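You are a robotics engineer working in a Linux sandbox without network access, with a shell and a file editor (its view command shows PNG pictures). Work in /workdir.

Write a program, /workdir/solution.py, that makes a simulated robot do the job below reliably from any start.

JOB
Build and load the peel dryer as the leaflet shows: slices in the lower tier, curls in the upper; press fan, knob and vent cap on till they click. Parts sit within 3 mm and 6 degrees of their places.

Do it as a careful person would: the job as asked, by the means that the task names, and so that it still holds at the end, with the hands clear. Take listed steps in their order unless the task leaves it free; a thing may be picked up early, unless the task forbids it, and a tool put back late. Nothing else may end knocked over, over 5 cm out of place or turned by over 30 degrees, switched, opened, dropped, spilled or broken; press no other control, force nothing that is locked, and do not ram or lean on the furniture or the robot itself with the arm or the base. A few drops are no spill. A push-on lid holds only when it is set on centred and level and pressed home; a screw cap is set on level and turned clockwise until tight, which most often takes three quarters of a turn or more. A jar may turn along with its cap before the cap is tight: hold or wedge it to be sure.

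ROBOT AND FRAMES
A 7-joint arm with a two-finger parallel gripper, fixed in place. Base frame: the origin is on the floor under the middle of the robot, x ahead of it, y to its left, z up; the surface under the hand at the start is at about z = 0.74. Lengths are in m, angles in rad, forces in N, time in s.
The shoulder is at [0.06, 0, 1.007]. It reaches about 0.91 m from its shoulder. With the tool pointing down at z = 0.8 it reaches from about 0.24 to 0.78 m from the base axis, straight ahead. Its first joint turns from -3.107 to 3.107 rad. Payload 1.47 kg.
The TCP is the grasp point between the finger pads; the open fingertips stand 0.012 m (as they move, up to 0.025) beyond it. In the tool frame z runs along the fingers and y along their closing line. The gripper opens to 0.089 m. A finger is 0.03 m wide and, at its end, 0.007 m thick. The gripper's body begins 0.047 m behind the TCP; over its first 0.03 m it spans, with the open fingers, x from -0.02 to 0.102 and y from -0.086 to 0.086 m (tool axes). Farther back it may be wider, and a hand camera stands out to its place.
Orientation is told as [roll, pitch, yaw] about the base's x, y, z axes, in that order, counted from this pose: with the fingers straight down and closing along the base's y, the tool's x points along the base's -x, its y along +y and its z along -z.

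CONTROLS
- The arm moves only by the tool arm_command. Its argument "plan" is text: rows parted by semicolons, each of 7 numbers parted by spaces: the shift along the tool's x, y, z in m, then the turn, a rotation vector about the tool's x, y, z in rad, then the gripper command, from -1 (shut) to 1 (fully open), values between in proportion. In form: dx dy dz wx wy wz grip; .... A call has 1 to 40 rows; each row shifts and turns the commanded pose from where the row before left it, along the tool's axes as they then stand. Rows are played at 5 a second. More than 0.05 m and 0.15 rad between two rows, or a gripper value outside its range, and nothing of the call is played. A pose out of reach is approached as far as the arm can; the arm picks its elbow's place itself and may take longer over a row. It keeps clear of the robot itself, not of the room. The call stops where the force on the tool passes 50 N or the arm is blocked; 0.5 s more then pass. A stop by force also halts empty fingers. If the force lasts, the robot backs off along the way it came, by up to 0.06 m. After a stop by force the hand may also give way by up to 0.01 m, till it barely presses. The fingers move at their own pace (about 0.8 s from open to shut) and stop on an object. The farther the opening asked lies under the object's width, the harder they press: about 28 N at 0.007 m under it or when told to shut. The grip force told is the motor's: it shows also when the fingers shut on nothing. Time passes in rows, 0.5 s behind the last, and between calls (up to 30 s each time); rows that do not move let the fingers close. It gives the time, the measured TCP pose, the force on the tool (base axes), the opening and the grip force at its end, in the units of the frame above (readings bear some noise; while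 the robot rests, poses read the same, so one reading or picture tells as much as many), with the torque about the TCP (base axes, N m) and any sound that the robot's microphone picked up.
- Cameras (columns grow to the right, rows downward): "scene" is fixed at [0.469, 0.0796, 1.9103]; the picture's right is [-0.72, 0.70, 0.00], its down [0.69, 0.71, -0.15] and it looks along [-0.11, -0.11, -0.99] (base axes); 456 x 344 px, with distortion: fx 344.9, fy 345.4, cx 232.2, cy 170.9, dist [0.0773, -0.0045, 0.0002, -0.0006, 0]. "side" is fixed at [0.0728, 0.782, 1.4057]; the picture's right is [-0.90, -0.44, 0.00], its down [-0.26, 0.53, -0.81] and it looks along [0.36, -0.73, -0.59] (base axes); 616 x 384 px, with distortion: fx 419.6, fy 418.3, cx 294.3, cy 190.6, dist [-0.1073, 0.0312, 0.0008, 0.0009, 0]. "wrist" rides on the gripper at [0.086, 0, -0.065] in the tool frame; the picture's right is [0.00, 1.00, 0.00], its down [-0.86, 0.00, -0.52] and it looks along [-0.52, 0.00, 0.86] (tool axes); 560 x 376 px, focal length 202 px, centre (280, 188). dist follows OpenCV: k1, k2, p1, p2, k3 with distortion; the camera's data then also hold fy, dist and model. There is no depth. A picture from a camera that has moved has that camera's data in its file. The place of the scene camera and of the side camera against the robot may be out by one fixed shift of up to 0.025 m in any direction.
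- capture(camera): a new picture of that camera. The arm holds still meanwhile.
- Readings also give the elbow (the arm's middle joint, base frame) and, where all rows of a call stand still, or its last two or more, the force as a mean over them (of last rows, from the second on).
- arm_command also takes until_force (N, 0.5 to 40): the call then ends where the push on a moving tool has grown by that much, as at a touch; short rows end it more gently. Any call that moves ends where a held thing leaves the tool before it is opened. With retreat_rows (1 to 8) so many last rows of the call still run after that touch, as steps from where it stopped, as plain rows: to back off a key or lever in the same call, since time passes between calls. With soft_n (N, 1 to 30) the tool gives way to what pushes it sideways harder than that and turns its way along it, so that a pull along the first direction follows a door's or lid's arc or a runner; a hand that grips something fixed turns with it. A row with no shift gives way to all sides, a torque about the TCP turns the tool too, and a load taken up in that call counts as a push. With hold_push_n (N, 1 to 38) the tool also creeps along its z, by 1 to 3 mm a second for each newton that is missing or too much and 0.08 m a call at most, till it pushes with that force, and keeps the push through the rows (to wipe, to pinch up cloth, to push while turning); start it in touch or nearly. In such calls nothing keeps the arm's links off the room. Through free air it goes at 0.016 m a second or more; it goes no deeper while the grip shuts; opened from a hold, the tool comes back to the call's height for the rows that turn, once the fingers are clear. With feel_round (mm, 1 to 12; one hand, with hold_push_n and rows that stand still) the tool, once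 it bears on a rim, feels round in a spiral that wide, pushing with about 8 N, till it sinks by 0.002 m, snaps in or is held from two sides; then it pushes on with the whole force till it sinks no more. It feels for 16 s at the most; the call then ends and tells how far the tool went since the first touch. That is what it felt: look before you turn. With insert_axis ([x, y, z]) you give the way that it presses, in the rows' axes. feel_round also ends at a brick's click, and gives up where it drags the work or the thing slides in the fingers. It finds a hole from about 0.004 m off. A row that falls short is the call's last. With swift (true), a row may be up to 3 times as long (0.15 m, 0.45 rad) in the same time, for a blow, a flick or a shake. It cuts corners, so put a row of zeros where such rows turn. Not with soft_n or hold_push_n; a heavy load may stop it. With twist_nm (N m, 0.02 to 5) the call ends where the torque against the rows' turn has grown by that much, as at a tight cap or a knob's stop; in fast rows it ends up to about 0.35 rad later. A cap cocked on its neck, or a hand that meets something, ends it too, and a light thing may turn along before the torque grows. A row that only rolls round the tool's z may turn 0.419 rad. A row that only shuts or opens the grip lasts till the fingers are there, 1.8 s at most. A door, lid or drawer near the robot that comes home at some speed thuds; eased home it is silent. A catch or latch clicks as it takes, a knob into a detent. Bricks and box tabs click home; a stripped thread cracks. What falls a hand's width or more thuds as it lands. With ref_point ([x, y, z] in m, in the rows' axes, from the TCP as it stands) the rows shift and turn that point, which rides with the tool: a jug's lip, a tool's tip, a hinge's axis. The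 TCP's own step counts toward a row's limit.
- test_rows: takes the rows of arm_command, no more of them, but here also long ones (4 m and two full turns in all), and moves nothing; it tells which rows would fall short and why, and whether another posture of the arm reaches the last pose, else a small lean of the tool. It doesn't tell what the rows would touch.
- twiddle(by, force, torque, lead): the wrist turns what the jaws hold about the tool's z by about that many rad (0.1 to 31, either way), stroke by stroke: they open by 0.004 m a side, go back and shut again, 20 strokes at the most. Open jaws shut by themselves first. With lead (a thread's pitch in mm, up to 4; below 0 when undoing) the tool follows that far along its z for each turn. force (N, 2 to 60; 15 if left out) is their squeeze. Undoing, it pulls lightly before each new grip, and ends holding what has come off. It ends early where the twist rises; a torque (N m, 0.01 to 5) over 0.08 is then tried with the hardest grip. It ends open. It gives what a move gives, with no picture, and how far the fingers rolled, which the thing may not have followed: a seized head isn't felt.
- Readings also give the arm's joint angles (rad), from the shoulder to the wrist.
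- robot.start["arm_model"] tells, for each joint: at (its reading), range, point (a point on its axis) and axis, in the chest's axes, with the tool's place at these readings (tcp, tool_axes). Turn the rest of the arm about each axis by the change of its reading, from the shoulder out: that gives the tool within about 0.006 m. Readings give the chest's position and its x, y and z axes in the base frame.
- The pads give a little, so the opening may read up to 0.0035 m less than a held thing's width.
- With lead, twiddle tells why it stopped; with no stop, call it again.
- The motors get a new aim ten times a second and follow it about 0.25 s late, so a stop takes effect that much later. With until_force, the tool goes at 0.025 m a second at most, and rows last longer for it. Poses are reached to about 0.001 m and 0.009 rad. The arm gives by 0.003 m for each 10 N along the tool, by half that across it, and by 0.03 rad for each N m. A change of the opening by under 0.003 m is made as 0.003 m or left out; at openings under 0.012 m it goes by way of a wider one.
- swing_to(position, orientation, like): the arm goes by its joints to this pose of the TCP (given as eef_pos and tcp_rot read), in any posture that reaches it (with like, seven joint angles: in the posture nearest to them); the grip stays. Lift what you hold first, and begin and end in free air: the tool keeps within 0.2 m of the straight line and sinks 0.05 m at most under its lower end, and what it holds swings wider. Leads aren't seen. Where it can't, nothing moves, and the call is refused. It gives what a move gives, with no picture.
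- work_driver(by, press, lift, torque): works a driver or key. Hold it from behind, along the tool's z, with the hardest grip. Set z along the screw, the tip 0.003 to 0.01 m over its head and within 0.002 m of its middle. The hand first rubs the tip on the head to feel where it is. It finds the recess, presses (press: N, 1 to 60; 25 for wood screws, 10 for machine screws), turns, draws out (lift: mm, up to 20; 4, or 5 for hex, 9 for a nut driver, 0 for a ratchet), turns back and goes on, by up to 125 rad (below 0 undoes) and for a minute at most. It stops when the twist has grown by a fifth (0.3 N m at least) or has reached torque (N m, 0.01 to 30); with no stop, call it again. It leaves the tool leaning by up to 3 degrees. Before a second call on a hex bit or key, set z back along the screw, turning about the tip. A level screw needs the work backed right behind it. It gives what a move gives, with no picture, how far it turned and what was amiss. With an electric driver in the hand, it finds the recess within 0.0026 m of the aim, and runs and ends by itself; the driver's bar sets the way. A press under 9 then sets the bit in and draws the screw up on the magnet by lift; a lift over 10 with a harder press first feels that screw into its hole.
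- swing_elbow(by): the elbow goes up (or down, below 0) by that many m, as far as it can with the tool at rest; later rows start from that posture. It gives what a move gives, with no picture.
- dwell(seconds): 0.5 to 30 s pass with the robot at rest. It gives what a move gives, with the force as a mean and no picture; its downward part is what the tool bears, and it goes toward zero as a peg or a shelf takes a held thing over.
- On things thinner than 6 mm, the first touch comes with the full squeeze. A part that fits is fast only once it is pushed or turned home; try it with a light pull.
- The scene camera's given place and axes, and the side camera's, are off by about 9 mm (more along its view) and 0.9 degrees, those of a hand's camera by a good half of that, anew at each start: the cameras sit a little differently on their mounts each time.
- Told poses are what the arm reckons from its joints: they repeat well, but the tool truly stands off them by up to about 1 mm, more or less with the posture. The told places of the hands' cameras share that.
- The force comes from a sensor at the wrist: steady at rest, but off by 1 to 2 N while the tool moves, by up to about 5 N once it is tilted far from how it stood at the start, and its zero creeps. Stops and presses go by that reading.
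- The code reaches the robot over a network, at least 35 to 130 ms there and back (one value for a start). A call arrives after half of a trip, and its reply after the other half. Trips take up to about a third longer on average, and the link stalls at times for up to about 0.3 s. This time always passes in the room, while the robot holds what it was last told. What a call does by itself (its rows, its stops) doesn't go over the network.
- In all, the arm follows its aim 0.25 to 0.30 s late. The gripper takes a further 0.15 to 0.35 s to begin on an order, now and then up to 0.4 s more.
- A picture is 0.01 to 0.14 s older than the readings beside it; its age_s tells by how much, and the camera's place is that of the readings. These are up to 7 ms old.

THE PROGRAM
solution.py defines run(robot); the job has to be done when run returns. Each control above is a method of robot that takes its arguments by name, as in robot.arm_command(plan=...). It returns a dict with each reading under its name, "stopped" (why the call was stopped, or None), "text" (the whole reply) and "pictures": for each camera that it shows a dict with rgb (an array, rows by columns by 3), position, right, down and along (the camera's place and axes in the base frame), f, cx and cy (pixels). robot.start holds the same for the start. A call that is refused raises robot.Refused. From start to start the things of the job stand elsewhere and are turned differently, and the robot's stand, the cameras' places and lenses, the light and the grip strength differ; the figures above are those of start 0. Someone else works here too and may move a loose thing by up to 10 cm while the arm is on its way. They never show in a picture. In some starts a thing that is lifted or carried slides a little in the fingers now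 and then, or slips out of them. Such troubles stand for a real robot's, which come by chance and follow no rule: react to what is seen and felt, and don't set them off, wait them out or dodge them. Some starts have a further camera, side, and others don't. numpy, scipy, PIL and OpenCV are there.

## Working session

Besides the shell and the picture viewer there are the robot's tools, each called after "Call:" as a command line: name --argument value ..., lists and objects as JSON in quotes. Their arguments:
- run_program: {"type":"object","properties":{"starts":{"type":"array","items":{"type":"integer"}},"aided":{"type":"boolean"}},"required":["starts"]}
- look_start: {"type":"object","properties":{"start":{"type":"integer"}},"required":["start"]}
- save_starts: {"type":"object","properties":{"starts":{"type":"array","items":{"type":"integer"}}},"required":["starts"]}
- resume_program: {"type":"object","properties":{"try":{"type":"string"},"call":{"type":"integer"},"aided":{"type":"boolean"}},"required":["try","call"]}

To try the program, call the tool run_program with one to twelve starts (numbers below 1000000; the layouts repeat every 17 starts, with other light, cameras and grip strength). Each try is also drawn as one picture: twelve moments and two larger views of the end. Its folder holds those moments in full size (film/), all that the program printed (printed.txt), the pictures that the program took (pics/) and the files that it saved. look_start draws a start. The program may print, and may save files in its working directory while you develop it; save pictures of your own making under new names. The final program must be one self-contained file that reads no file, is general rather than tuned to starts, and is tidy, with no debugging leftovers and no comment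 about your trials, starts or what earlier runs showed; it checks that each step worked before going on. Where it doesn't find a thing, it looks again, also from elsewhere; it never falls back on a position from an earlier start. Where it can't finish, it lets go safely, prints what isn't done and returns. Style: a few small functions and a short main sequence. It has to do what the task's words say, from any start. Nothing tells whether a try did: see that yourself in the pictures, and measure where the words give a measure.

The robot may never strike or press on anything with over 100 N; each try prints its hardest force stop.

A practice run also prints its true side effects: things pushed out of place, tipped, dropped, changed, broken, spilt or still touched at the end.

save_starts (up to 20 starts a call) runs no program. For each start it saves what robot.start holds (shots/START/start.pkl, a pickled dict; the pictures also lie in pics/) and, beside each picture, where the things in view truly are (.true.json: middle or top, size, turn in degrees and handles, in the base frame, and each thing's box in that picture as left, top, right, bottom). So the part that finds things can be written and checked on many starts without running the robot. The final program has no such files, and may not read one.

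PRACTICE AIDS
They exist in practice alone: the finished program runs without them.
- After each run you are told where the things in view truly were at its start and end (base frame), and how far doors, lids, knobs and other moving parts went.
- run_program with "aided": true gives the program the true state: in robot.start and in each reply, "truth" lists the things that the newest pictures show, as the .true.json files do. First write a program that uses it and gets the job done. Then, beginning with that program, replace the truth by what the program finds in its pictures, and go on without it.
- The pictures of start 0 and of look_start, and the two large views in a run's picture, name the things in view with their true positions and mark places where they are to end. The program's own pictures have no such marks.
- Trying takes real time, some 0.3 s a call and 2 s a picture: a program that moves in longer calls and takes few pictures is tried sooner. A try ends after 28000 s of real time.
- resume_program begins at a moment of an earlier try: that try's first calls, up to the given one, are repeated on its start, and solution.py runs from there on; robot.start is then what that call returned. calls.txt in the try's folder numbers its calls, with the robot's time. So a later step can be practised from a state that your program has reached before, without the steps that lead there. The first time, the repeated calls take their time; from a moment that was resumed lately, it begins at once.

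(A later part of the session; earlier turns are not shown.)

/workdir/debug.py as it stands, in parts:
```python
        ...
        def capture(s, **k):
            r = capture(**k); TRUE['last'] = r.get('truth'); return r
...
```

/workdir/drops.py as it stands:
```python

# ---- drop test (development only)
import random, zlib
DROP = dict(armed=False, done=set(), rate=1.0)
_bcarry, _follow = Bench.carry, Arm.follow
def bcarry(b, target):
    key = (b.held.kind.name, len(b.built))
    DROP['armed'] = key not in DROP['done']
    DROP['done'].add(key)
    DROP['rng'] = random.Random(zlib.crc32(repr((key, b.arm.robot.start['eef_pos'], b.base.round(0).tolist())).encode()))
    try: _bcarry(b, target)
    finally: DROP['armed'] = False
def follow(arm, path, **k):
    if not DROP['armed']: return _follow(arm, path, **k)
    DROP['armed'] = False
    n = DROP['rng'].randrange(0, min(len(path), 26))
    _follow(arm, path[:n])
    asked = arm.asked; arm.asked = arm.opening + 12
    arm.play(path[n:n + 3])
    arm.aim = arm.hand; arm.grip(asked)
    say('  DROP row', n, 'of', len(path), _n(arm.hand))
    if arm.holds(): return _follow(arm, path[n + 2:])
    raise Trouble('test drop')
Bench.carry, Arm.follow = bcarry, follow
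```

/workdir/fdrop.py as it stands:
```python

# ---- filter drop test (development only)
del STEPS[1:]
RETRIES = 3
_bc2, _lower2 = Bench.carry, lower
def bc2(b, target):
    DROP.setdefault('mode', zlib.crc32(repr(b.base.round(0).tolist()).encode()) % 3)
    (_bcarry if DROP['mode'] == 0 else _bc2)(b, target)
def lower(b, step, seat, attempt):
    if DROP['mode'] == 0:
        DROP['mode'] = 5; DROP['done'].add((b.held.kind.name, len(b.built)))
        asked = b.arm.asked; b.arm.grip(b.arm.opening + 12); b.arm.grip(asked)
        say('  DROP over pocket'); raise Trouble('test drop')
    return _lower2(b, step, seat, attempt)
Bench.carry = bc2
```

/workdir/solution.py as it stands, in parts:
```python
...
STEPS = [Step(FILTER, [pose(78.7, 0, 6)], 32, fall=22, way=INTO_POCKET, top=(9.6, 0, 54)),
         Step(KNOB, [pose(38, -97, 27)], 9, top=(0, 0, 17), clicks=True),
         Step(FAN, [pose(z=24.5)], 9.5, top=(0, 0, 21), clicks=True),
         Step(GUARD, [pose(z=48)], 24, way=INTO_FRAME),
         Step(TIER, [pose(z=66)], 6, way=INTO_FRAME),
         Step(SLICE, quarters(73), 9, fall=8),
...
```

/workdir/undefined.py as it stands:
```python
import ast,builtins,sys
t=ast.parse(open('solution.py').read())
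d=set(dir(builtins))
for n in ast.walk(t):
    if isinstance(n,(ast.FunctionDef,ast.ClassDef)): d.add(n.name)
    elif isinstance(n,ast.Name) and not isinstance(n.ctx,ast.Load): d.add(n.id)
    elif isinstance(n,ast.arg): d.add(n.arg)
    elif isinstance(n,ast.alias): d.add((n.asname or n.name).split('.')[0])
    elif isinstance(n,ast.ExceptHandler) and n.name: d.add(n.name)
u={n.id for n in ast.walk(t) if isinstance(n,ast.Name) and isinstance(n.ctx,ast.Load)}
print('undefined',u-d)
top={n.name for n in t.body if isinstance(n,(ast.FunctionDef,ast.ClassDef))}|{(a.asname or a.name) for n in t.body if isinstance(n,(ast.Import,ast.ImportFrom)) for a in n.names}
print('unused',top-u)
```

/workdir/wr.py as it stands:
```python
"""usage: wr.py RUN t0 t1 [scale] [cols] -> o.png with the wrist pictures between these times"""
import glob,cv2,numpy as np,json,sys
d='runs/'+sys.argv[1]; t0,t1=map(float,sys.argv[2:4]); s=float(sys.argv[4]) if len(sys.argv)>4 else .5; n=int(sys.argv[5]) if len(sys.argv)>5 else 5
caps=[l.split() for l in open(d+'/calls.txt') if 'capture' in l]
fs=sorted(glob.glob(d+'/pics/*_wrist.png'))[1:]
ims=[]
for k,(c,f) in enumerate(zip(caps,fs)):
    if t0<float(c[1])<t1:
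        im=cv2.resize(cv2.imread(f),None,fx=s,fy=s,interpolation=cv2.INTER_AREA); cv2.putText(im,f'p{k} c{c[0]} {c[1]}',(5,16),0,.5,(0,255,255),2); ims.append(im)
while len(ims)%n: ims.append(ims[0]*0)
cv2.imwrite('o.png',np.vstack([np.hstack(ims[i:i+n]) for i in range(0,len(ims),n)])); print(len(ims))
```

View /workdir/o.png

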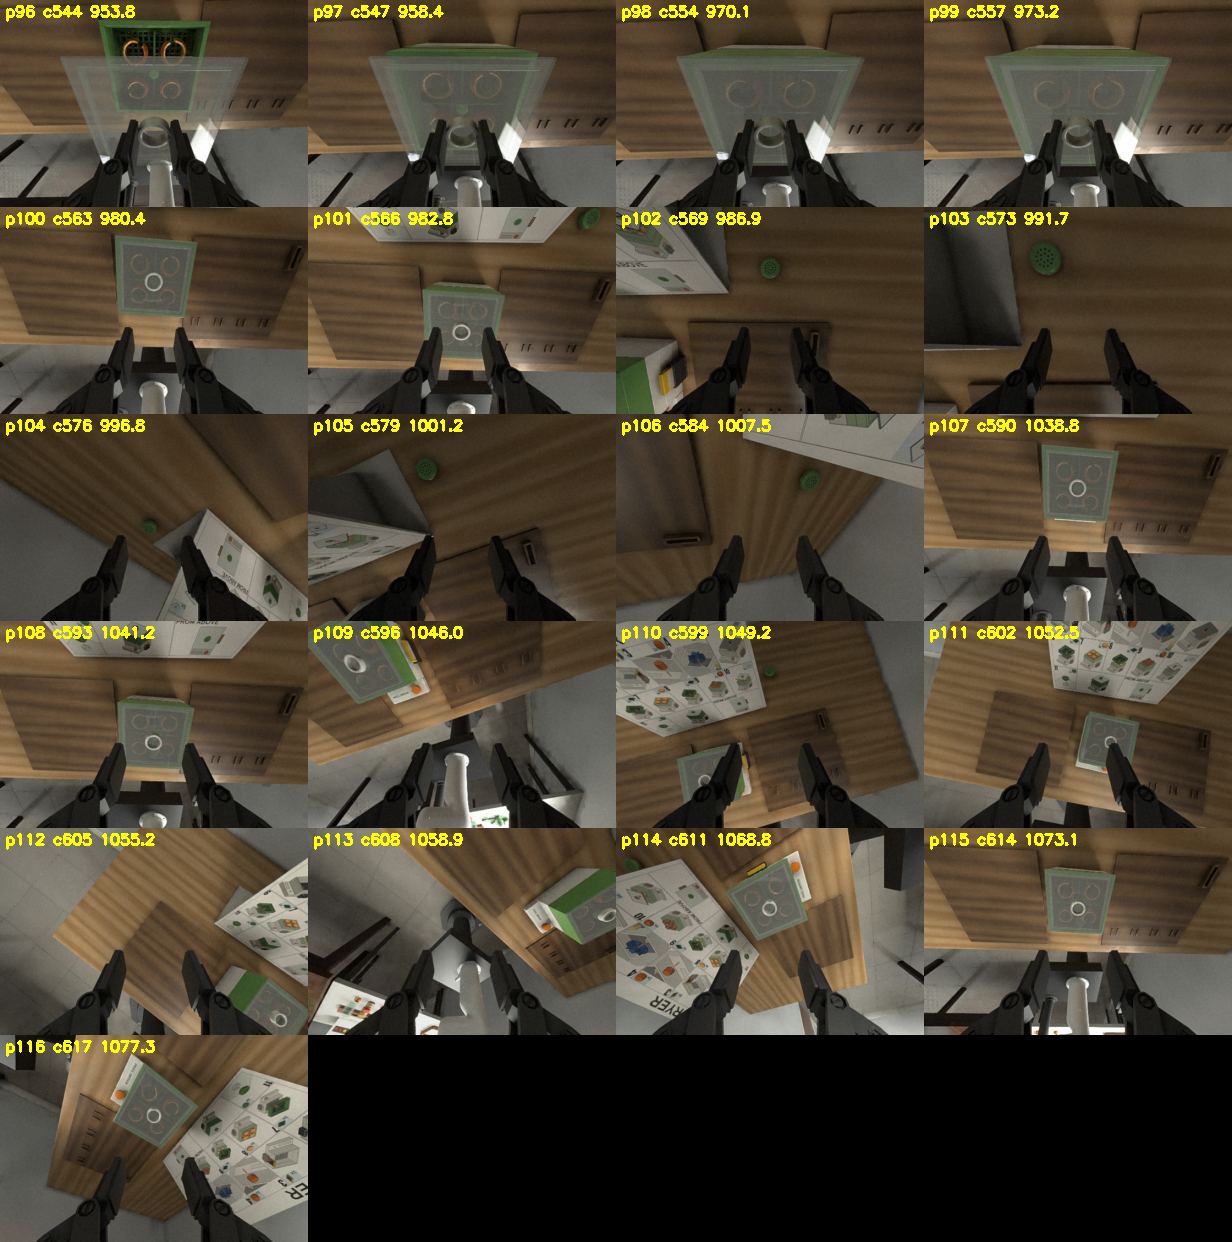

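```bash
cd /workdir && cat bench_at.py dev.py resume.py build.sh; cat src/debug.py 2>/dev/null || cat debug.py
```

```text
from dev import *
class R: pass
def bench_at(run,i):
    V,L=loadrun(run); p=L[i]; import re
    r=R(); r.start=p.get('start') or pickle.load(open(f"/workdir/shots/{re.search(r'start(\d+)',run).group(1)}/start.pkl",'rb'))
    b=Bench(r); b.camera.mount,b.camera.white,b.base,b.leaflet=p['mount'],p['white'],p['base'],pad(p['leaflet'])
    b.footing=p.get('footing',b.base); b.built=[Thing(KINDS[k],T) for k,T in p['built']]; b.loose=[Thing(KINDS[k],T,s) for k,T,s in p['loose']]; b.arm.hand=b.arm.aim=p['hand']; b.holder=pad(p.get('holder') or [])
    first=[Thing(KINDS[k],T) for k,T,s in next(q for q in L if q['loose'])['loose']]
    b.spots=p.get('spots') or [s for s in (pose(*(a.pose + c.pose)[:2, 3] / 2, TABLE) for a, c in combinations_with_replacement(first, 2)) if all(apart(s,t.pose)>50 for t in first if t.kind is SLICE)]
    return b,V,L
import glob,time,pickle
for f in sorted(glob.glob('/workdir/src/[a-z]_*.py')): exec(compile(open(f).read(),f,'exec'))
from montage import montage
np.set_printoptions(suppress=True,linewidth=200)
def mkview(cam,p):
    H=pose(*np.multiply(p['eef_pos'],1000),*p['tcp_rot'])
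    v=View(cam,p,H,moved(hand_solids(p['opening']*1000),H)); v.name=p['name']; v.p=p; return v
def show(v,kind,T,half=None,out=300,gain=1.3,dots=True):
    half=half or kind.radius*1.5
    c=apply(T,[0,0,kind.outline[0,2]]);u=v.project(c);d=apply(inv(v.hand@v.camera.mount),c)[2];s=out/(2*half*v.focal/d)
    im=cv2.warpAffine(np.clip(v.image[...,::-1]/v.camera.white[::-1]*180*gain,0,255).astype(np.uint8),np.array([[s,0,out/2-s*u[0]],[0,s,out/2-s*u[1]]]),(out,out),flags=cv2.INTER_CUBIC)
    if dots:
        for a in (v.trace(kind,T)[1]-u)*s+out/2: cv2.circle(im,(int(a[0]*16),int(a[1]*16)),14,(255,0,255),-1,cv2.LINE_AA,4)
    return im
NAMES={'peel dryer base':BASE,'air filter':FILTER,'fan guard':GUARD,'drying tier':TIER,'mandarin slice':SLICE,'peel curl':CURL,'dryer lid':LID,'fan':FAN,'vent cap':CAP}
def truepose(t):
    T=pose(t['centre'][0]*1000,t['centre'][1]*1000,t['centre'][2]*1000-t['size'][2]*500,yaw=radians(t['yaw']))
    return T@pose(-8,24) if t['name']=='peel dryer base' else T
def loadcal(n):
    from data import DATA
    L,TR=DATA[n]; cam=Camera(); cam.mount,cam.white,B=pickle.load(open('/workdir/cal.pkl','rb'))[n]
    V=[mkview(cam,p) for p in L]
    for v in V: v.solids=v.solids+moved(BASE.solids,B)
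    return cam,V,TR,B
for _f in FALLEN.values():
    for _i,_k in enumerate(_f): _k.name+='2'*_i
KINDS={k.name:k for k in [*GRIPS,BASE,LEAFLET]}
def pad(S): return [np.resize(x,(18,4)) for x in S]
def loadrun(name):
    d=sorted(glob.glob(f'/workdir/runs/{name}'))[-1]; L=pickle.load(open(d+'/log.pkl','rb')); V=[]
    class Lazy(list):
        def __getitem__(s,i):
            p=L[i]; cam=Camera(); q=p if p['base'] is not None else next((r for r in L if r['base'] is not None),p); cam.mount,cam.white=q['mount'],q['white']
            v=View(cam,p,p['hand'],pad(p['solids'])); v.p=p; return v
    return Lazy(range(len(L))),L
def overlay(v,things,scale=2,gain=1.2):
    im=cv2.resize(np.clip(v.p["rgb"][...,::-1]*float(gain),0,255).astype(np.uint8),None,fx=scale,fy=scale,interpolation=cv2.INTER_CUBIC)
    for k,T in things:
        for a in (v.trace(k,T)[1]+.5)*scale-.5: cv2.circle(im,(int(a[0]*16),int(a[1]*16)),14,(255,0,255),-1,cv2.LINE_AA,4)
    return im
def heldview(v): return v.in_hand(hand_solids(v.p['opening']))
"""usage: resume.py run picindex script.py  -> solution.py that restores the bench as it was at that picture and runs script's main(bench)"""
import sys,pickle,base64,glob,subprocess,re,numpy as np
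run,i,script=sys.argv[1],int(sys.argv[2]),sys.argv[3]
d=sorted(glob.glob(f'/workdir/runs/{run}'))[-1]; p=pickle.load(open(d+'/log.pkl','rb'))[i]
state={k:p.get(k) for k in ('hand','opening','base','held','built','loose','mount','white','leaflet','asked','tried','holder','spots','aim','grip','footing')}
n=int(re.search(r'start(\d+)',d).group(1))
state['start']=p.get('start') or {k:v for k,v in pickle.load(open(f'/workdir/shots/{n}/start.pkl','rb')).items() if k!='pictures'}
call=int(re.search(rf'pic {i} call (\d+)',open(d+'/log.txt').read()).group(1))
subprocess.run('sh build.sh',shell=True)
open('solution.py','a').write(f'''
import base64
STATE=pickle.loads(base64.b64decode({base64.b64encode(pickle.dumps(state))!r}))
KINDS={{k.name:k for k in [*GRIPS,BASE]}}
class Proxy:
    def __init__(s,r): s.r=r; s.start={{**STATE['start'],**r.start}}; s.start.update(eef_pos=(STATE['hand'][:3,3]/1000).tolist(),tcp_rot=numbers(STATE['hand'])[3:].tolist(),opening=STATE['opening']/1000)
    def __getattr__(s,n): return getattr(s.r,n)
def run(robot):
    b=Bench(Proxy(robot)); S=STATE
    b.camera.mount,b.camera.white,b.base,b.leaflet,b.tried,b.holder=S['mount'],S['white'],S['base'],S['leaflet'],S['tried'] or [],S['holder'] or []
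    TRUE['robot']=robot; b.spots=S['spots'] or []; b.grip=GRIPS[KINDS[S['grip']]] if S['grip'] else None
    b.built=[Thing(KINDS[k],T) for k,T in S['built']]; b.loose=[Thing(KINDS[k],T,s) for k,T,s in S['loose']]
    b.footing=S['footing']; b.held=S['held'] and Thing(KINDS[S['held'][0]],S['held'][1])
    b.arm.asked=S['asked'] if S['asked'] is not None else max(0,S['opening']-8*bool(S['held']))
    b.arm.play([b.arm.aim])
    try: main(b)
    except Exception: print(traceback.format_exc()[-900:])
    finally: pickle.dump(LOG, open('log.pkl', 'wb'))
'''+open(script).read())
print('resume',d.split('/')[-1],'call',call)
cd /workdir; cat src/[a-z]_*.py > solution.py; [ "$1" = final ] || cat debug.py >> solution.py; [ "$1" = drops ] && cat drops.py >> solution.py; [ "$1" = fdrop ] && cat drops.py fdrop.py >> solution.py; python -c "import ast;ast.parse(open('solution.py').read())"


# ---- development only
import pickle, time, traceback
LOG, TRUE = [], {}
for _f in FALLEN.values():
    for _i, _k in enumerate(_f): _k.name += '2' * _i
np.set_printoptions(suppress=True, linewidth=250)
def _n(T): return (numbers(T) * [1, 1, 1, 57.3, 57.3, 57.3]).round(1).tolist()
_out = open('log.txt', 'w')
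def say(*a): print(*a, file=_out, flush=True)
def _wrap(owner, name, after=None, before=None):
    get = (lambda: owner[name]) if isinstance(owner, dict) else (lambda: getattr(owner, name))
    f = get()
    def g(*a, **k):
        state = before(*a, **k) if before else None
        try: r = f(*a, **k)
        except Trouble as t:
            say('   !!', name, t); raise
        if after: after(r, state, *a, **k)
        return r
    owner.__setitem__(name, g) if isinstance(owner, dict) else setattr(owner, name, g)
CALLS, FORCES = [0], []
def _read(r, s, arm, reply):
    arm.last = reply; CALLS[0] += 1; FORCES.append(reply['force'][2])
    if reply.get('heard') or reply.get('stopped'): say('      heard', reply.get('heard'), 'stopped', reply.get('stopped'), reply['force'], reply.get('torque'))
_wrap(Arm, 'read', _read)
def _truth(b, kind, T):
    names = {'air filter': FILTER, 'fan guard': GUARD, 'drying tier': TIER, 'mandarin slice': SLICE, 'peel curl': CURL, 'dryer lid': LID, 'fan': FAN, 'vent cap': CAP}
    mid = apply(T, [0, 0, kind.bounds[:, 2].max() / 2])
    d = [np.multiply(t['centre'], 1000) - mid for t in TRUE.get('last') or [] if names.get(t['name']) is kind and 'centre' in t]
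    return (min(d, key=norm) @ b.arm.hand[:3, :3]).round(1).tolist() if d else ''
def _near(kind, spot):
    word = {FILTER: 'filter', GUARD: 'guard', TIER: 'tier', SLICE: 'slice', CURL: 'curl', LID: 'lid', CAP: 'cap', KNOB: 'knob', FAN: 'fan'}[kind]
    return [(np.multiply(t['centre'], 1000).round().tolist(), t.get('tilt')) for t in TRUE.get('last') or [] if t['name'].endswith(word) and 'centre' in t and norm(np.multiply(t['centre'][:2], 1000) - spot[:2, 3]) < 130]
def _look(v, s, b):
    CALLS[0] += 1
    v.index = len(LOG)
    LOG.append(dict(rgb=(v.image * 255).round().astype(np.uint8), f=v.focal, cx=v.centre[0], cy=v.centre[1], hand=v.hand, opening=b.arm.opening, solids=v.solids,
                    base=b.base, footing=b.footing, held=b.held and (b.held.kind.name, b.held.pose), built=[(t.kind.name, t.pose) for t in b.built],
                    loose=[(t.kind.name, t.pose, t.score) for t in b.loose], mount=b.camera.mount, white=b.camera.white, leaflet=b.leaflet,
                    asked=b.arm.asked, tried=list(b.tried), holder=b.holder, spots=b.spots, grip=next((k.name for k in GRIPS if GRIPS[k] is b.grip), None), aim=b.arm.aim, truth=TRUE.get('last'), start={k: v for k, v in b.arm.robot.start.items() if k not in ('pictures', 'truth')}))
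    say('    pic', v.index, 'call', CALLS[0] - 1, 't', b.arm.last['time'], _n(v.hand))
_wrap(Bench, 'look', _look)
_wrap(Bench, 'travel')
_wrap(Arm, 'swing', None, lambda arm, T: distance(arm.hand, T) < 15 and arm.holds() and say('      drift', (T - arm.hand)[:3, 3].round(1).tolist(), (arm.joints - arm.joints_for(T)).round(2).tolist()))
_wrap(Bench, 'hunt', lambda r, s, b, kinds, spot: say('    hunt', _n(spot)[:3], [(t.kind.name, _n(t.pose), round(float(t.score), 2)) for t in b.loose if not any(t is o for o in s)], 'TRUE', _near(kinds[0], spot)), lambda b, *a: list(b.loose))
_wrap(Bench, 'refresh', lambda r, s, b, v, span, *k: say('    loose', [(t.kind.name, *t.pose[:3, 3].round().astype(int).tolist(), round(np.degrees(np.arccos(min(1, t.pose[2, 2])))), round(float(t.score), 2)) for t in b.loose if span > 200 or not any(t is o for o in s)]), lambda b, v, span, *k: list(b.loose))
_wrap(Bench, 'begin', lambda r, s, b: say('BEGIN base', _n(b.base), 'mount', _n(inv(Camera().mount) @ b.camera.mount), 'leaflet', len(b.leaflet)))
def _track(r, s, b, views):
    top = [t for t in b.built if t.kind in (BASE, TIER, LID)][-1]
    say('    track', top.kind.name, _n(inv(s @ top.pose) @ b.base @ top.pose), round(likeness(top.kind, b.base @ top.pose, [v.behind(b.dryer(but=top)) for v in views], TRUST), 2))
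_wrap(Bench, 'track', _track, lambda b, v: b.base)
_wrap(Bench, 'watch_held', lambda r, s, b, *v: say('    held', _n(b.held.pose @ inv(s))[3:], (b.held.pose - s)[:3, 3].round(1).tolist(), round(b.held.score, 2), 'open', round(b.arm.opening, 1), b.arm.squeeze, 'true', _truth(b, b.held.kind, b.arm.hand @ b.held.pose)), lambda b, *v: b.held.pose)
_wrap(Arm, "move", lambda r, s, arm, T, *a, **k: (k or a == (0.8,)) and say('      move', a, k, r, 'left', (T - arm.hand)[:3, 3].round(1).tolist(), 'F', arm.last['force']))
_wrap(Arm, 'grip', lambda r, s, arm, o: say('      grip', round(o, 1), '->', round(arm.opening, 1), arm.squeeze))
_wrap(Arm, 'feel_round', lambda r, s, arm: say('      feel', (arm.hand - s)[:3, 3].round(1)), lambda arm: arm.hand)
_wrap(globals(), 'press_home', lambda r, s, b, step: say('  pressed', r, b.arm.sounds, 'max', max(FORCES, default=0)), lambda *a: FORCES.clear())
_wrap(globals(), 'lower', lambda r, s, b, step, seat, k: say('    lower', k, r, _n(inv(b.base @ seat) @ b.arm.hand @ b.held.pose)))
_wrap(globals(), 'plan_grip', lambda r, s, b, step, seats, part, *a, **k: say('    grip plan', _n(inv(part.pose) @ r), 'part', _n(part.pose), 'cpu', round(time.process_time() - s, 1)), lambda *a, **k: time.process_time())
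_wrap(globals(), 'plan_rest', lambda r, s, b: say('    rest', _n(r), 'part tilt', round(np.degrees(np.arccos((r @ b.held.pose)[2, 2].clip(-1, 1))))))
_wrap(globals(), 'carry_out', None, lambda b, step: say('STEP', step.kind.name))
for _name in ('take', 'seat_part', 'press_home', 'recover', 'let_go', 'coax'):
    _wrap(globals(), _name, None, lambda *a, _name=_name: say('  ' + _name, 'call', CALLS[0] - 1))
def _errors(b, step):
    base = [t for t in TRUE.get('last') or [] if t['name'] == 'peel dryer base']
    return [_truth(b, step.kind, b.base @ seat) for seat in step.seats if any(t.pose is seat for t in b.built)]
_wrap(globals(), 'inspect', lambda r, s, b, step, *tol: say('  inspect', sum(t.kind is step.kind for t in b.built), 'built; awry', [_n(inv(b.base @ seat) @ t.pose) for t, seat in r], 'loose', [(_n(inv(b.base) @ t.pose), round(float(t.score), 2)) for t in b.loose if t.kind is step.kind and apart(t.pose, b.base) < 110], 'true', _errors(b, step)))
LEVEL = []
_wrap(globals(), 'fit', lambda r, s, kind, T, views, slack: list(slack[:3]) == [3, 3, 0.2] and LEVEL.append((kind, r, views)))
def _food(r, s, b, step, *a):
    for kind, T, views in LEVEL:
        true = [np.multiply(t['centre'], 1000) for t in TRUE.get('last') or [] if t['name'].endswith(step.kind.name) and 'centre' in t]
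        if true: say('    food', step.kind.name, [v.index for v in views], (inv(b.base) @ T)[:2, 3].round(1).tolist(), 'off truth', min(((c - T[:3, 3])[:2] for c in true), key=norm).round(1).tolist(), round(likeness(kind, T, views), 2))
    LEVEL.clear()
_wrap(globals(), 'inspect', _food)
_carry = carry_out
def carry_out(bench, step):
    try: _carry(bench, step)
    except Trouble as t:
        print('SKIP', t)
        if step.kind in (TIER, LID): raise
_run = run
def run(robot):
    t = time.time()
    capture = robot.capture
    class Spy:
        def __getattr__(s, n): return getattr(robot0, n)
        def capture(s, **k):
            r = capture(**k); TRUE['last'] = r.get('truth'); return r
    robot0, robot = robot, Spy()
    try: _run(robot)
    except Exception:
        say(traceback.format_exc()); print(traceback.format_exc()[-600:])
    finally:
        if TRUE.get('last'): say('END', verdict(robot0.capture(camera='scene').get('truth')))
        pickle.dump(LOG, open('log.pkl', 'wb')); print('real', round(time.time() - t), 'cpu', round(time.process_time()), 'pics', len(LOG))
def verdict(truth):
    get = lambda word: [t for t in truth or [] if t['name'].endswith(word) and 'centre' in t]
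    at = lambda t: pose(*np.multiply(t['centre'], 1000), yaw=radians(t['yaw']))
    if not get('base'): return 'no truth'
    B = at(get('base')[0]) @ pose(-8, 24, -36); out = []
    tiers = sorted(get('tier'), key=lambda t: t['centre'][2])
    for word, seats, parent in (('filter', [(78.7, 0, 33)], None), ('knob', [(38, -97, 35)], None), ('fan', [(0, 0, 35)], None), ('guard', [(0, 0, 56)], None), ('tier', [(0, 0, 86), (0, 0, 120)], None),
                        ('slice', [(x, y, 76) for x in (31, -31) for y in (31, -31)], 0), ('curl', [(x, y, 117) for x in (31, -31) for y in (31, -31)], 1), ('lid', [(0, 0, 145)], None), ('cap', [(0, 0, 157)], None)):
        e = []
        for t in sorted(get(word), key=lambda t: t['centre'][2]):
            d = min(((inv(B) @ at(t))[:3, 3] - s for s in seats), key=norm); e.append(f'{norm(d):.1f}')
            if parent is not None and len(tiers) == 2: e[-1] += f'/{norm(d[:2] - (inv(B) @ at(tiers[parent]))[:2, 3]):.1f}'
            if 4 < t.get('tilt', 0) < 176: e[-1] += f"@{t['tilt']}"
        if e: out.append(word + ' ' + ' '.join(e))
    return '; '.join(out)
```

```bash
cd /workdir && python wr.py 047_start192 585 900 0.45 5; tail -3 runs/047_start192/calls.txt; ls runs/047_start192/film
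```

```text
25
601 1265.7 s arm_command
602 1267.3 s arm_command
603 1268.7 s arm_command
00_0s.png
01_28s.png
02_93s.png
03_148s.png
04_189s.png
05_266s.png
06_383s.png
07_476s.png
08_611s.png
09_779s.png
10_1026s.png
11_1269s.png
```

View /workdir/o.png

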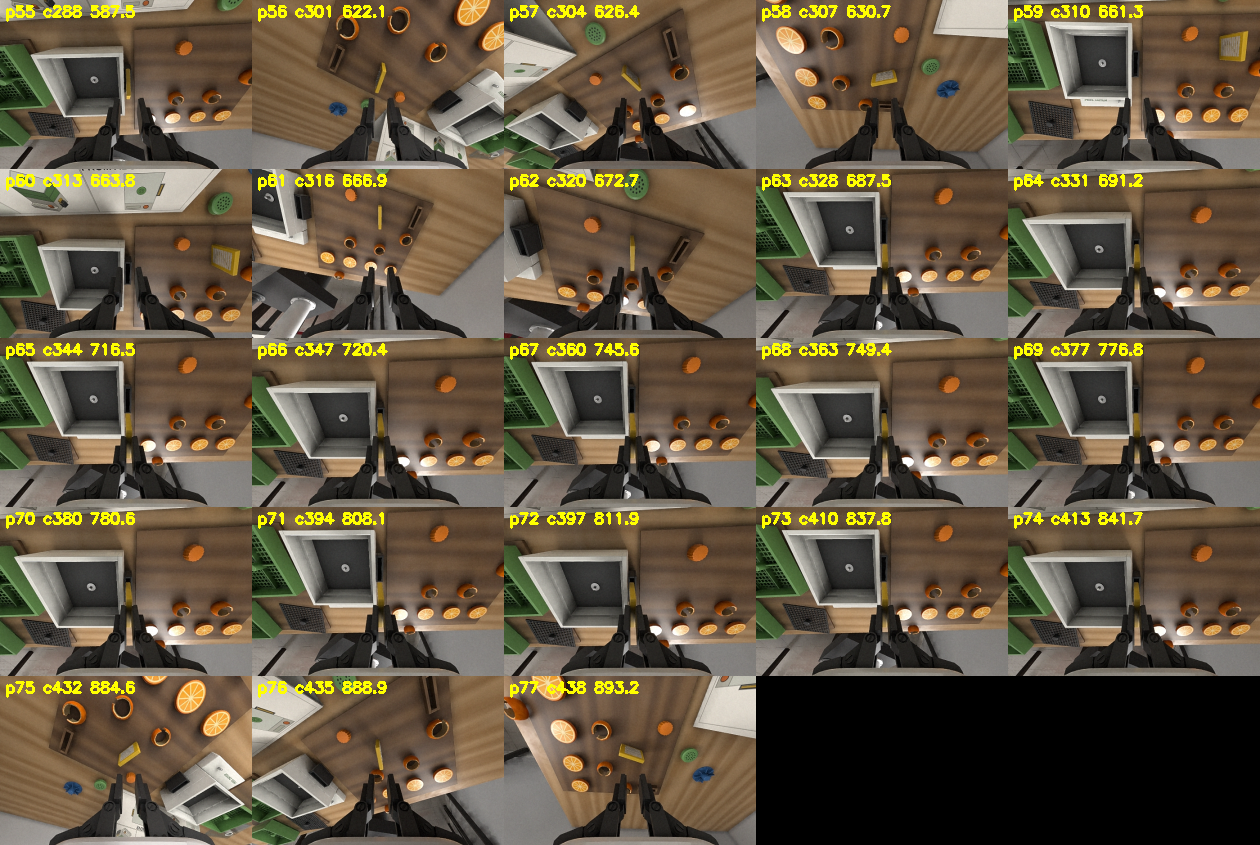

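```bash
cd /workdir && cat > z.py <<'E'
import glob,cv2,numpy as np,sys
fs=sorted(glob.glob('runs/'+sys.argv[1]+'/pics/*_wrist.png'))[1:]
ims=[]
for a in sys.argv[2:]:
    k,x,y,h=map(int,a.split(','))
    im=cv2.imread(fs[k]); s=150/h
    im=cv2.warpAffine(im,np.array([[s,0,150-s*x],[0,s,150-s*y]]),(300,300),flags=cv2.INTER_CUBIC)
    cv2.putText(im,f'p{k}',(5,16),0,.5,(0,255,255),2); ims.append(im)
while len(ims)%4: ims.append(ims[0]*0)
cv2.imwrite('o.png',np.vstack([np.hstack(ims[i:i+4]) for i in range(0,len(ims),4)]))
E
python z.py 047_start192 58,285,172,50 59,500,100,55 60,485,200,55 77,283,170,50 54,280,200,90 55,280,200,90 64,280,200,90 74,280,200,90; sed -n '270,330p' runs/047_start192/calls.txt | tr '\n' ';'
```

```text
270 518.5 s swing_to;271 519.5 s dwell;272 519.6 s capture;273 537.2 s swing_to;274 538.2 s dwell;275 538.3 s capture;276 541.5 s swing_to;277 542.5 s dwell;278 542.6 s capture;279 545.8 s swing_to;280 546.9 s dwell;281 547.0 s capture;282 580.0 s swing_to;283 581.0 s dwell;284 581.1 s capture;285 584.7 s arm_command;286 586.4 s swing_to;287 587.4 s dwell;288 587.5 s capture;289 588.7 s swing_to;290 592.2 s arm_command;291 594.0 s arm_command;292 595.2 s arm_command;293 603.4 s arm_command;294 604.4 s swing_to;295 610.9 s arm_command;296 612.7 s arm_command;297 614.3 s arm_command;298 615.7 s arm_command;299 621.0 s swing_to;300 622.1 s dwell;301 622.1 s capture;302 625.3 s swing_to;303 626.4 s dwell;304 626.4 s capture;305 629.6 s swing_to;306 630.7 s dwell;307 630.7 s capture;308 660.2 s swing_to;309 661.2 s dwell;310 661.3 s capture;311 662.6 s swing_to;312 663.7 s dwell;313 663.8 s capture;314 665.8 s swing_to;315 666.8 s dwell;316 666.9 s capture;317 670.5 s arm_command;318 671.6 s swing_to;319 672.7 s dwell;320 672.7 s capture;321 673.7 s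 swing_to;322 677.3 s arm_command;323 678.9 s arm_command;324 680.1 s arm_command;325 685.3 s arm_command;326 686.2 s swing_to;327 687.2 s dwell;328 687.5 s capture;329 690.1 s arm_command;330 691.2 s dwell;
```

View /workdir/o.png

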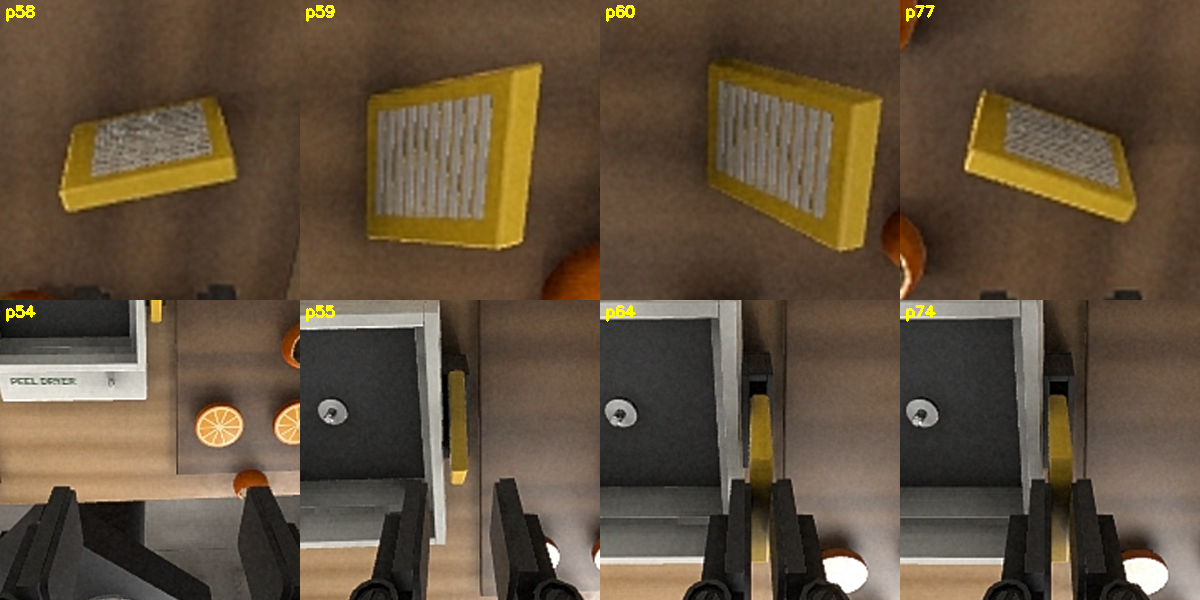

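```bash
cd /workdir && sh build.sh && cat >> solution.py <<'E'
del STEPS[1:]
def square_up(bench): pass
E
python undefined.py; tail -3 solution.py
```

```text
undefined set()
unused set()
    return '; '.join(out)
del STEPS[1:]
def square_up(bench): pass
```

Call:
run_program --starts '[192]' --aided true

```text
start 192: the program ran to its end; ended at 177 s after 95 calls; force stops 0; side effects: none; picture: runs/048_start192/film.png
truly, at the start (base frame, m): peel dryer base middle [0.372, 0.326, 0.776], turned -44.0 degrees; air filter middle [0.742, 0.132, 0.775], turned -45.0 degrees; fan guard middle [0.175, 0.373, 0.756], turned -148.0 degrees; drying tier middle [0.066, 0.514, 0.768], turned -44.0 degrees; mandarin slice middle [0.424, 0.161, 0.759], turned -45.0 degrees; mandarin slice middle [0.48, 0.104, 0.759], turned -45.0 degrees; mandarin slice middle [0.537, 0.047, 0.759], turned -45.0 degrees; mandarin slice middle [0.593, -0.009, 0.759], turned -45.0 degrees; drying tier middle [0.307, 0.516, 0.768], turned -44.0 degrees; peel curl middle [0.394, 0.07, 0.755], turned 24.0 degrees; peel curl middle [0.532, 0.166, 0.759], turned 82.0 degrees; peel curl middle [0.601, 0.094, 0.759], turned 128.0 degrees; peel curl middle [0.694, 0.083, 0.759], turned -168.0 degrees; dryer lid middle [0.234, 0.688, 0.759], turned 155.0 degrees; fan middle [0.818, 0.288, 0.75], turned -123.0 degrees; vent cap middle [0.716, 0.282, 0.75], turned -117.0 degrees
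truly, at the end (base frame, m): peel dryer base middle [0.372, 0.326, 0.776], turned -44.0 degrees; air filter middle [0.44, 0.296, 0.773], turned -44.0 degrees; fan guard middle [0.175, 0.373, 0.756], turned -148.0 degrees; drying tier middle [0.066, 0.514, 0.768], turned -44.0 degrees; mandarin slice middle [0.424, 0.161, 0.759], turned -45.0 degrees; mandarin slice middle [0.48, 0.104, 0.759], turned -45.0 degrees; mandarin slice middle [0.537, 0.047, 0.759], turned -45.0 degrees; mandarin slice middle [0.593, -0.009, 0.759], turned -45.0 degrees; drying tier middle [0.307, 0.516, 0.768], turned -44.0 degrees; peel curl middle [0.394, 0.07, 0.755], turned 24.0 degrees; peel curl middle [0.532, 0.166, 0.759], turned 82.0 degrees; peel curl middle [0.601, 0.094, 0.759], turned 128.0 degrees; peel curl middle [0.694, 0.083, 0.759], turned -168.0 degrees; dryer lid middle [0.234, 0.688, 0.759], turned 155.0 degrees; fan middle [0.818, 0.288, 0.75], turned -123.0 degrees; vent cap middle [0.716, 0.282, 0.75], turned -117.0 degrees
The dryer is built and loaded.
real 171 cpu 45 pics 14
```

```bash
cd /workdir && sed -n '/STEP filter/,$p' runs/048_start192/log.txt | cut -c1-200; sed -n '40,125p' runs/047_start192/calls.txt | awk '{printf "%s %s %s; ", $1,$2,substr($4,1,5)}'
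```

```text
STEP filter
  take call 30
    grip plan [-0.0, -0.0, 71.8, 0.0, 0.0, -90.0] part [740.7, 131.7, 747.5, -0.0, 0.0, -44.7] cpu 0.1
    pic 10 call 33 t 72.6 [706.1, 96.3, 969.5, 0.2, 0.1, -134.6]
    loose [('slice', 424, 160, 755, 0, 0.87), ('slice', 536, 48, 756, 0, 0.84), ('slice', 593, -9, 756, 0, 0.82), ('filter', 741, 131, 747, 0, 0.77), ('knob', 618, 268, 749, 0, 0.77), ('curl', 532, 16
      grip 24 -> 23.7 0.0
    grip plan [-0.0, 0.0, 71.8, 0.0, -0.0, -90.0] part [741.4, 131.3, 747.3, 0.0, 0.0, -44.7] cpu 0.0
    pic 11 call 37 t 79.0 [742.1, 130.4, 864.8, 0.0, -0.1, -134.6]
    grip plan [-0.0, 0.0, 71.8, 0.0, 0.0, -90.0] part [741.6, 131.6, 747.0, 0.0, -0.0, -44.7] cpu 0.0
      move (2.5,) {'until_force': 5} True left [-0.1, 0.4, -1.0] F [0.1, -0.4, 0.2]
      grip 0.0 -> 8.0 27.7
  seat_part call 41
      drift [-0.1, -0.1, -0.7] [-0.17, -0.0, 0.17, -0.0, -0.01, 0.0, 0.01]
    pic 12 call 45 t 96.3 [419.4, 272.4, 901.3, 0.1, -0.1, -133.7]
    held [-0.0, 0.0, 0.0] [0.0, 0.0, 0.0] 1.0 open 8.0 27.8 true [0.0, -0.5, 1.6]
    track base [0.5, -0.6, -0.3, 0.0, -0.0, 0.0] 0.84
      move (5,) {'until_force': 4} True left [-0.4, -0.1, -0.3] F [-0.2, -0.2, 0.1]
    pic 13 call 48 t 100.1 [440.1, 293.1, 864.7, 0.1, -0.1, -133.7]
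    held [-0.0, 0.0, 0.0] [0.0, 0.0, 0.0] 1.0 open 8.0 28.1 true [-0.4, -0.5, 1.2]
    track base [-0.1, -0.1, -0.0, 0.0, -0.0, -0.1] 0.9
      move (1,) {'until_force': 4} True left [0.1, 0.2, 0.1] F [-0.3, 0.1, 0.3]
      move (0.5,) {'until_force': 2.5} True left [0.0, 0.8, 0.6] F [-0.5, 0.0, 0.2]
      move (1,) {'until_force': 12} True left [0.3, 0.7, 0.3] F [-0.4, 0.0, 0.2]
      move (1,) {'until_force': 12} True left [0.7, -0.4, 0.3] F [-2.6, 1.3, 0.2]
      move (1,) {'until_force': 12} True left [0.1, 1.1, 0.2] F [-1.0, 0.6, 0.2]
      move (1,) {'until_force': 12} True left [0.2, 0.4, -0.2] F [-0.1, -0.3, -0.1]
      move (1,) {'until_force': 12} True left [-0.2, 0.1, 0.0] F [0.2, 0.9, 0.9]
      move (1,) {'until_force': 12} True left [0.0, 0.0, -0.7] F [1.6, 0.7, 1.1]
      heard None stopped stopped in row 9: the force on the tool changed by as much as was asked; the commanded pose now lies on the row's line, as far along as the tool got [0.9, 0.7, -0.4] [0.06, -0
      move (0.6,) {'until_force': 3} False left [-0.1, -0.2, -6.7] F [0.9, 0.7, -0.4]
      move (0.8,) {'until_force': 16} True left [-0.3, 0.0, -3.3] F [0.2, 0.6, 4.2]
    lower 0 True [0.2, 0.4, 21.2, 0.1, 0.1, 0.2]
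  let_go call 59
      grip 17 -> 17.3 0.0
  press_home call 62
      grip 0 -> 0.0 22.3
      move (5,) {'until_force': 5} True left [0.2, 0.2, 0.3] F [-0.2, -0.1, 0.3]
      heard None stopped stopped in row 20: the force on the tool changed by as much as was asked; the commanded pose now lies on the row's line, as far along as the tool got [-0.2, -0.3, 0.5] [0.03, 
      move (0.8,) {'until_force': 4} False left [-0.7, -0.4, -25.8] F [-0.2, -0.3, 0.5]
      move (0.8,) {} True left [0.5, 0.5, -1.2] F [0.4, 0.6, 2.2]
      move (0.8,) {} True left [0.1, 0.4, -1.5] F [-0.3, -0.2, 4.5]
      move (0.8,) {} True left [-0.0, 0.1, -1.9] F [-0.5, -0.2, 4.6]
      move (0.8,) {} True left [0.5, -0.3, -1.0] F [-0.8, -0.4, 4.5]
      move (0.8,) {} True left [0.1, -0.4, -1.3] F [-0.9, -0.4, 4.9]
      move (0.8,) {} True left [0.3, -0.2, -0.8] F [-0.6, -0.3, 4.5]
      move (0.8,) {} True left [0.1, -0.1, -0.3] F [-1.0, -0.1, 4.8]
      move (0.8,) {} True left [0.4, -0.1, -0.6] F [-0.5, -0.1, 4.5]
      move (0.8,) {} True left [0.2, -0.4, 0.2] F [-1.1, -0.5, 4.9]
      move (0.8,) {} True left [0.2, -0.2, -0.7] F [-1.3, 0.1, 5.0]
      move (0.8,) {} True left [0.0, -0.4, 0.0] F [-1.3, -0.8, 5.1]
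      move (0.8,) {} True left [-0.3, -0.2, 0.2] F [-1.3, 0.1, 5.1]
      move (0.8,) {} True left [-0.1, 0.2, -0.1] F [-0.5, 0.5, 4.4]
      move (0.8,) {} True left [-0.2, 0.2, 0.1] F [0.0, 0.9, 4.6]
      move (0.8,) {} True left [-0.1, -0.2, -1.2] F [-0.1, 0.0, 6.0]
      move (0.8,) {} True left [-0.1, -0.0, -2.6] F [-1.4, -0.5, 9.8]
      move (0.8,) {} True left [-0.3, -0.1, -4.1] F [-3.0, -1.8, 13.7]
      move (0.8,) {} True left [-0.5, -0.3, -5.6] F [-3.9, -2.4, 15.8]
      move (0.8,) {} True left [-0.5, -1.0, -6.9] F [-5.8, -3.4, 19.6]
      move (0.8,) {} True left [-1.0, -1.3, -8.4] F [-4.1, -2.1, 20.3]
      move (0.8,) {} True left [-1.4, -1.5, -9.8] F [-5.7, -3.4, 24.3]
      move (0.8,) {} True left [-1.7, -1.9, -11.3] F [-4.8, -3.2, 25.3]
      move (0.8,) {} True left [-2.1, -2.4, -12.8] F [-6.1, -4.6, 29.3]
      move (0.8,) {} True left [-2.6, -2.7, -14.3] F [-5.4, -3.3, 29.8]
      move (0.8,) {} True left [-3.1, -3.0, -15.7] F [-6.9, -4.5, 33.7]
      grip 60 -> 60.0 0.1
  pressed True  max 33.7
END filter 1.9; fan 440.0; guard 213.1; tier 362.1 192.6; slice 160.0/472.4 230.0/552.1 305.5/632.6 381.6/711.7; curl 256.4/411.3@18 225.7/379.5 318.4/478.5 390.0/553.1; lid 391.3; cap 370.2
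40 88.0 arm_c; 41 89.2 arm_c; 42 90.8 arm_c; 43 92.6 arm_c; 44 94.2 arm_c; 45 98.0 swing; 46 99.1 dwell; 47 99.1 captu; 48 102.3 swing; 49 103.4 dwell; 50 103.4 captu; 51 106.7 swing; 52 107.7 dwell; 53 107.8 captu; 54 140.7 swing; 55 141.7 dwell; 56 141.8 captu; 57 143.0 swing; 58 144.1 dwell; 59 144.1 captu; 60 147.4 swing; 61 148.5 dwell; 62 148.6 captu; 63 151.8 arm_c; 64 152.9 swing; 65 154.0 dwell; 66 154.0 captu; 67 155.0 swing; 68 158.6 arm_c; 69 160.4 arm_c; 70 161.7 arm_c; 71 168.5 arm_c; 72 169.5 swing; 73 170.5 dwell; 74 170.6 captu; 75 174.1 arm_c; 76 175.0 swing; 77 176.1 dwell; 78 176.2 captu; 79 178.8 arm_c; 80 179.9 dwell; 81 179.9 captu; 82 183.6 arm_c; 83 189.2 arm_c; 84 190.3 arm_c; 85 191.5 arm_c; 86 194.7 arm_c; 87 196.1 arm_c; 88 198.2 arm_c; 89 199.2 arm_c; 90 200.3 arm_c; 91 201.7 arm_c; 92 204.5 arm_c; 93 205.3 swing; 94 206.4 dwell; 95 206.4 captu; 96 209.1 arm_c; 97 210.1 dwell; 98 210.2 captu; 99 211.9 arm_c; 100 213.0 dwell; 101 214.2 arm_c; 102 215.3 dwell; 103 217.1 arm_c; 104 218.9 arm_c; 105 220.3 arm_c; 106 223.7 swing; 107 224.8 dwell; 108 224.9 captu; 109 228.1 swing; 110 229.1 dwell; 111 229.2 captu; 112 232.5 swing; 113 233.5 dwell; 114 233.6 captu; 115 266.5 swing; 116 267.6 dwell; 117 267.6 captu; 118 268.9 swing; 119 269.9 dwell; 120 270.0 captu; 121 272.6 swing; 122 273.6 dwell; 123 273.7 captu; 124 275.5 swing; 125 276.6 dwell; 
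```

```bash
cd /workdir && python z.py 047_start192 10,280,160,70 11,280,200,90 12,280,200,90 13,280,200,90 14,280,200,90 15,280,200,90 16,280,200,90 17,280,200,90 18,280,200,90 19,280,200,90 20,280,200,90 21,280,200,90 22,280,200,90 23,280,200,90 24,280,200,90 25,280,200,90;  grep -n capture runs/047_start192/calls.txt | awk '{print "p" NR-1, $1, $2}' | sed -n '10,30p' | tr '\n' ';'
```

```text
p9 30:30 39.5;p10 33:33 73.6;p11 37:37 80.8;p12 47:47 99.1;p13 50:50 103.4;p14 53:53 107.8;p15 56:56 141.8;p16 59:59 144.1;p17 62:62 148.6;p18 66:66 154.0;p19 74:74 170.6;p20 78:78 176.2;p21 81:81 179.9;p22 95:95 206.4;p23 98:98 210.2;p24 108:108 224.9;p25 111:111 229.2;p26 114:114 233.6;p27 117:117 267.6;p28 120:120 270.0;p29 123:123 273.7;
```

View /workdir/o.png

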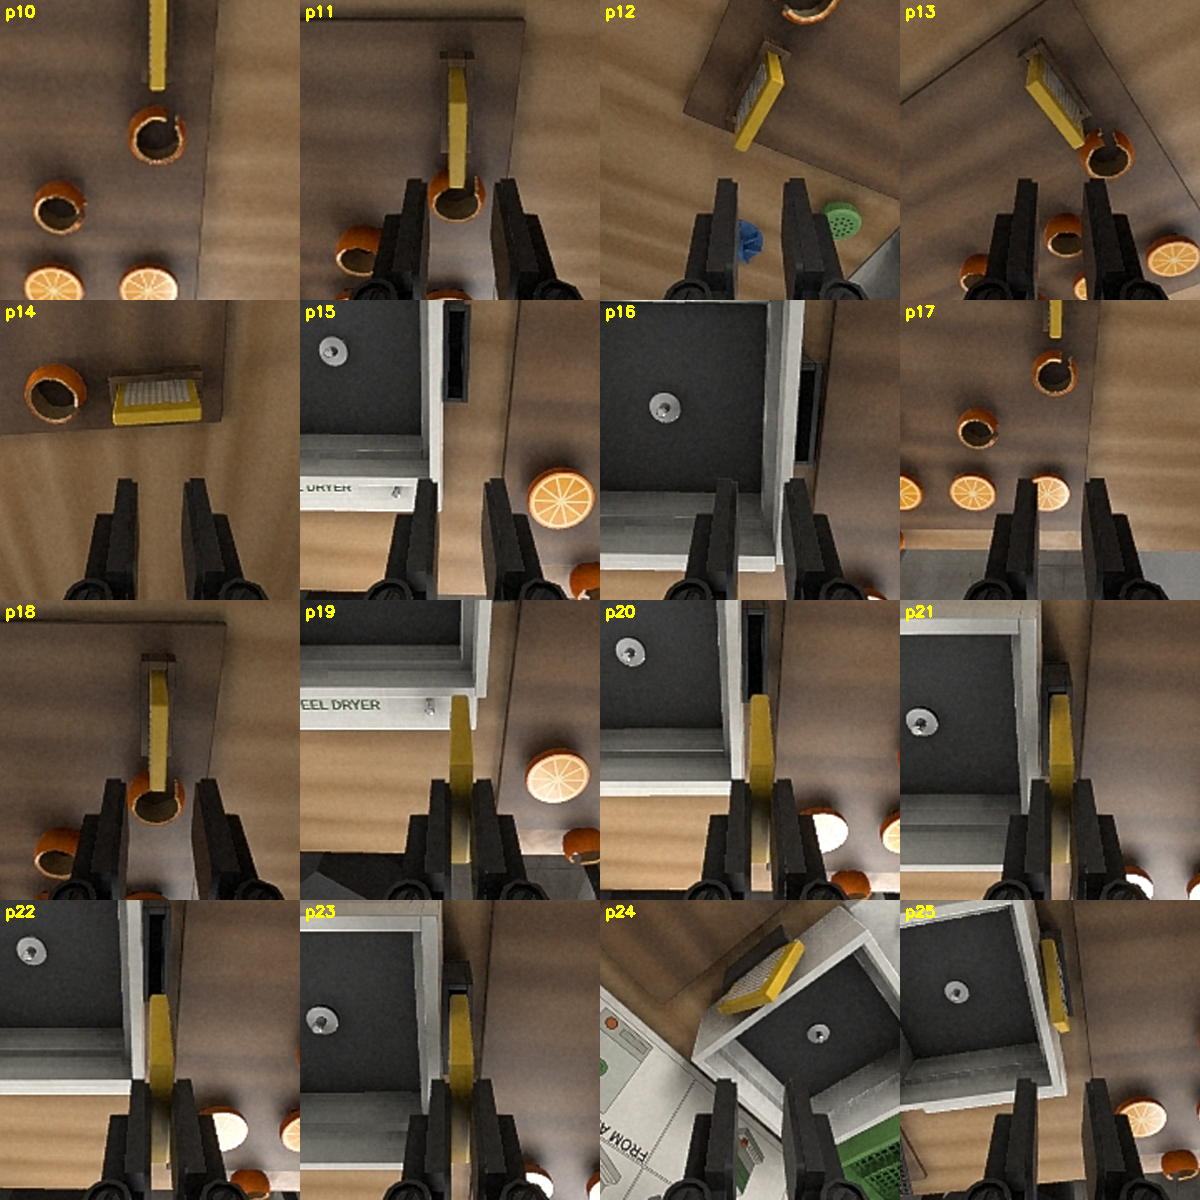

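```bash
cd /workdir && cat > solution.py <<'E'
import numpy as np
def run(robot):
    r=robot.dwell(seconds=0.5)
    print(r['eef_pos'],r['tcp_rot'],r['opening'],r['grasp_force'])
    c=robot.capture(camera='wrist')
    for t in c['truth']:
        if 'filter' in t['name'] or 'base' in t['name']: print(t)
E
```

```text
(no output)
```

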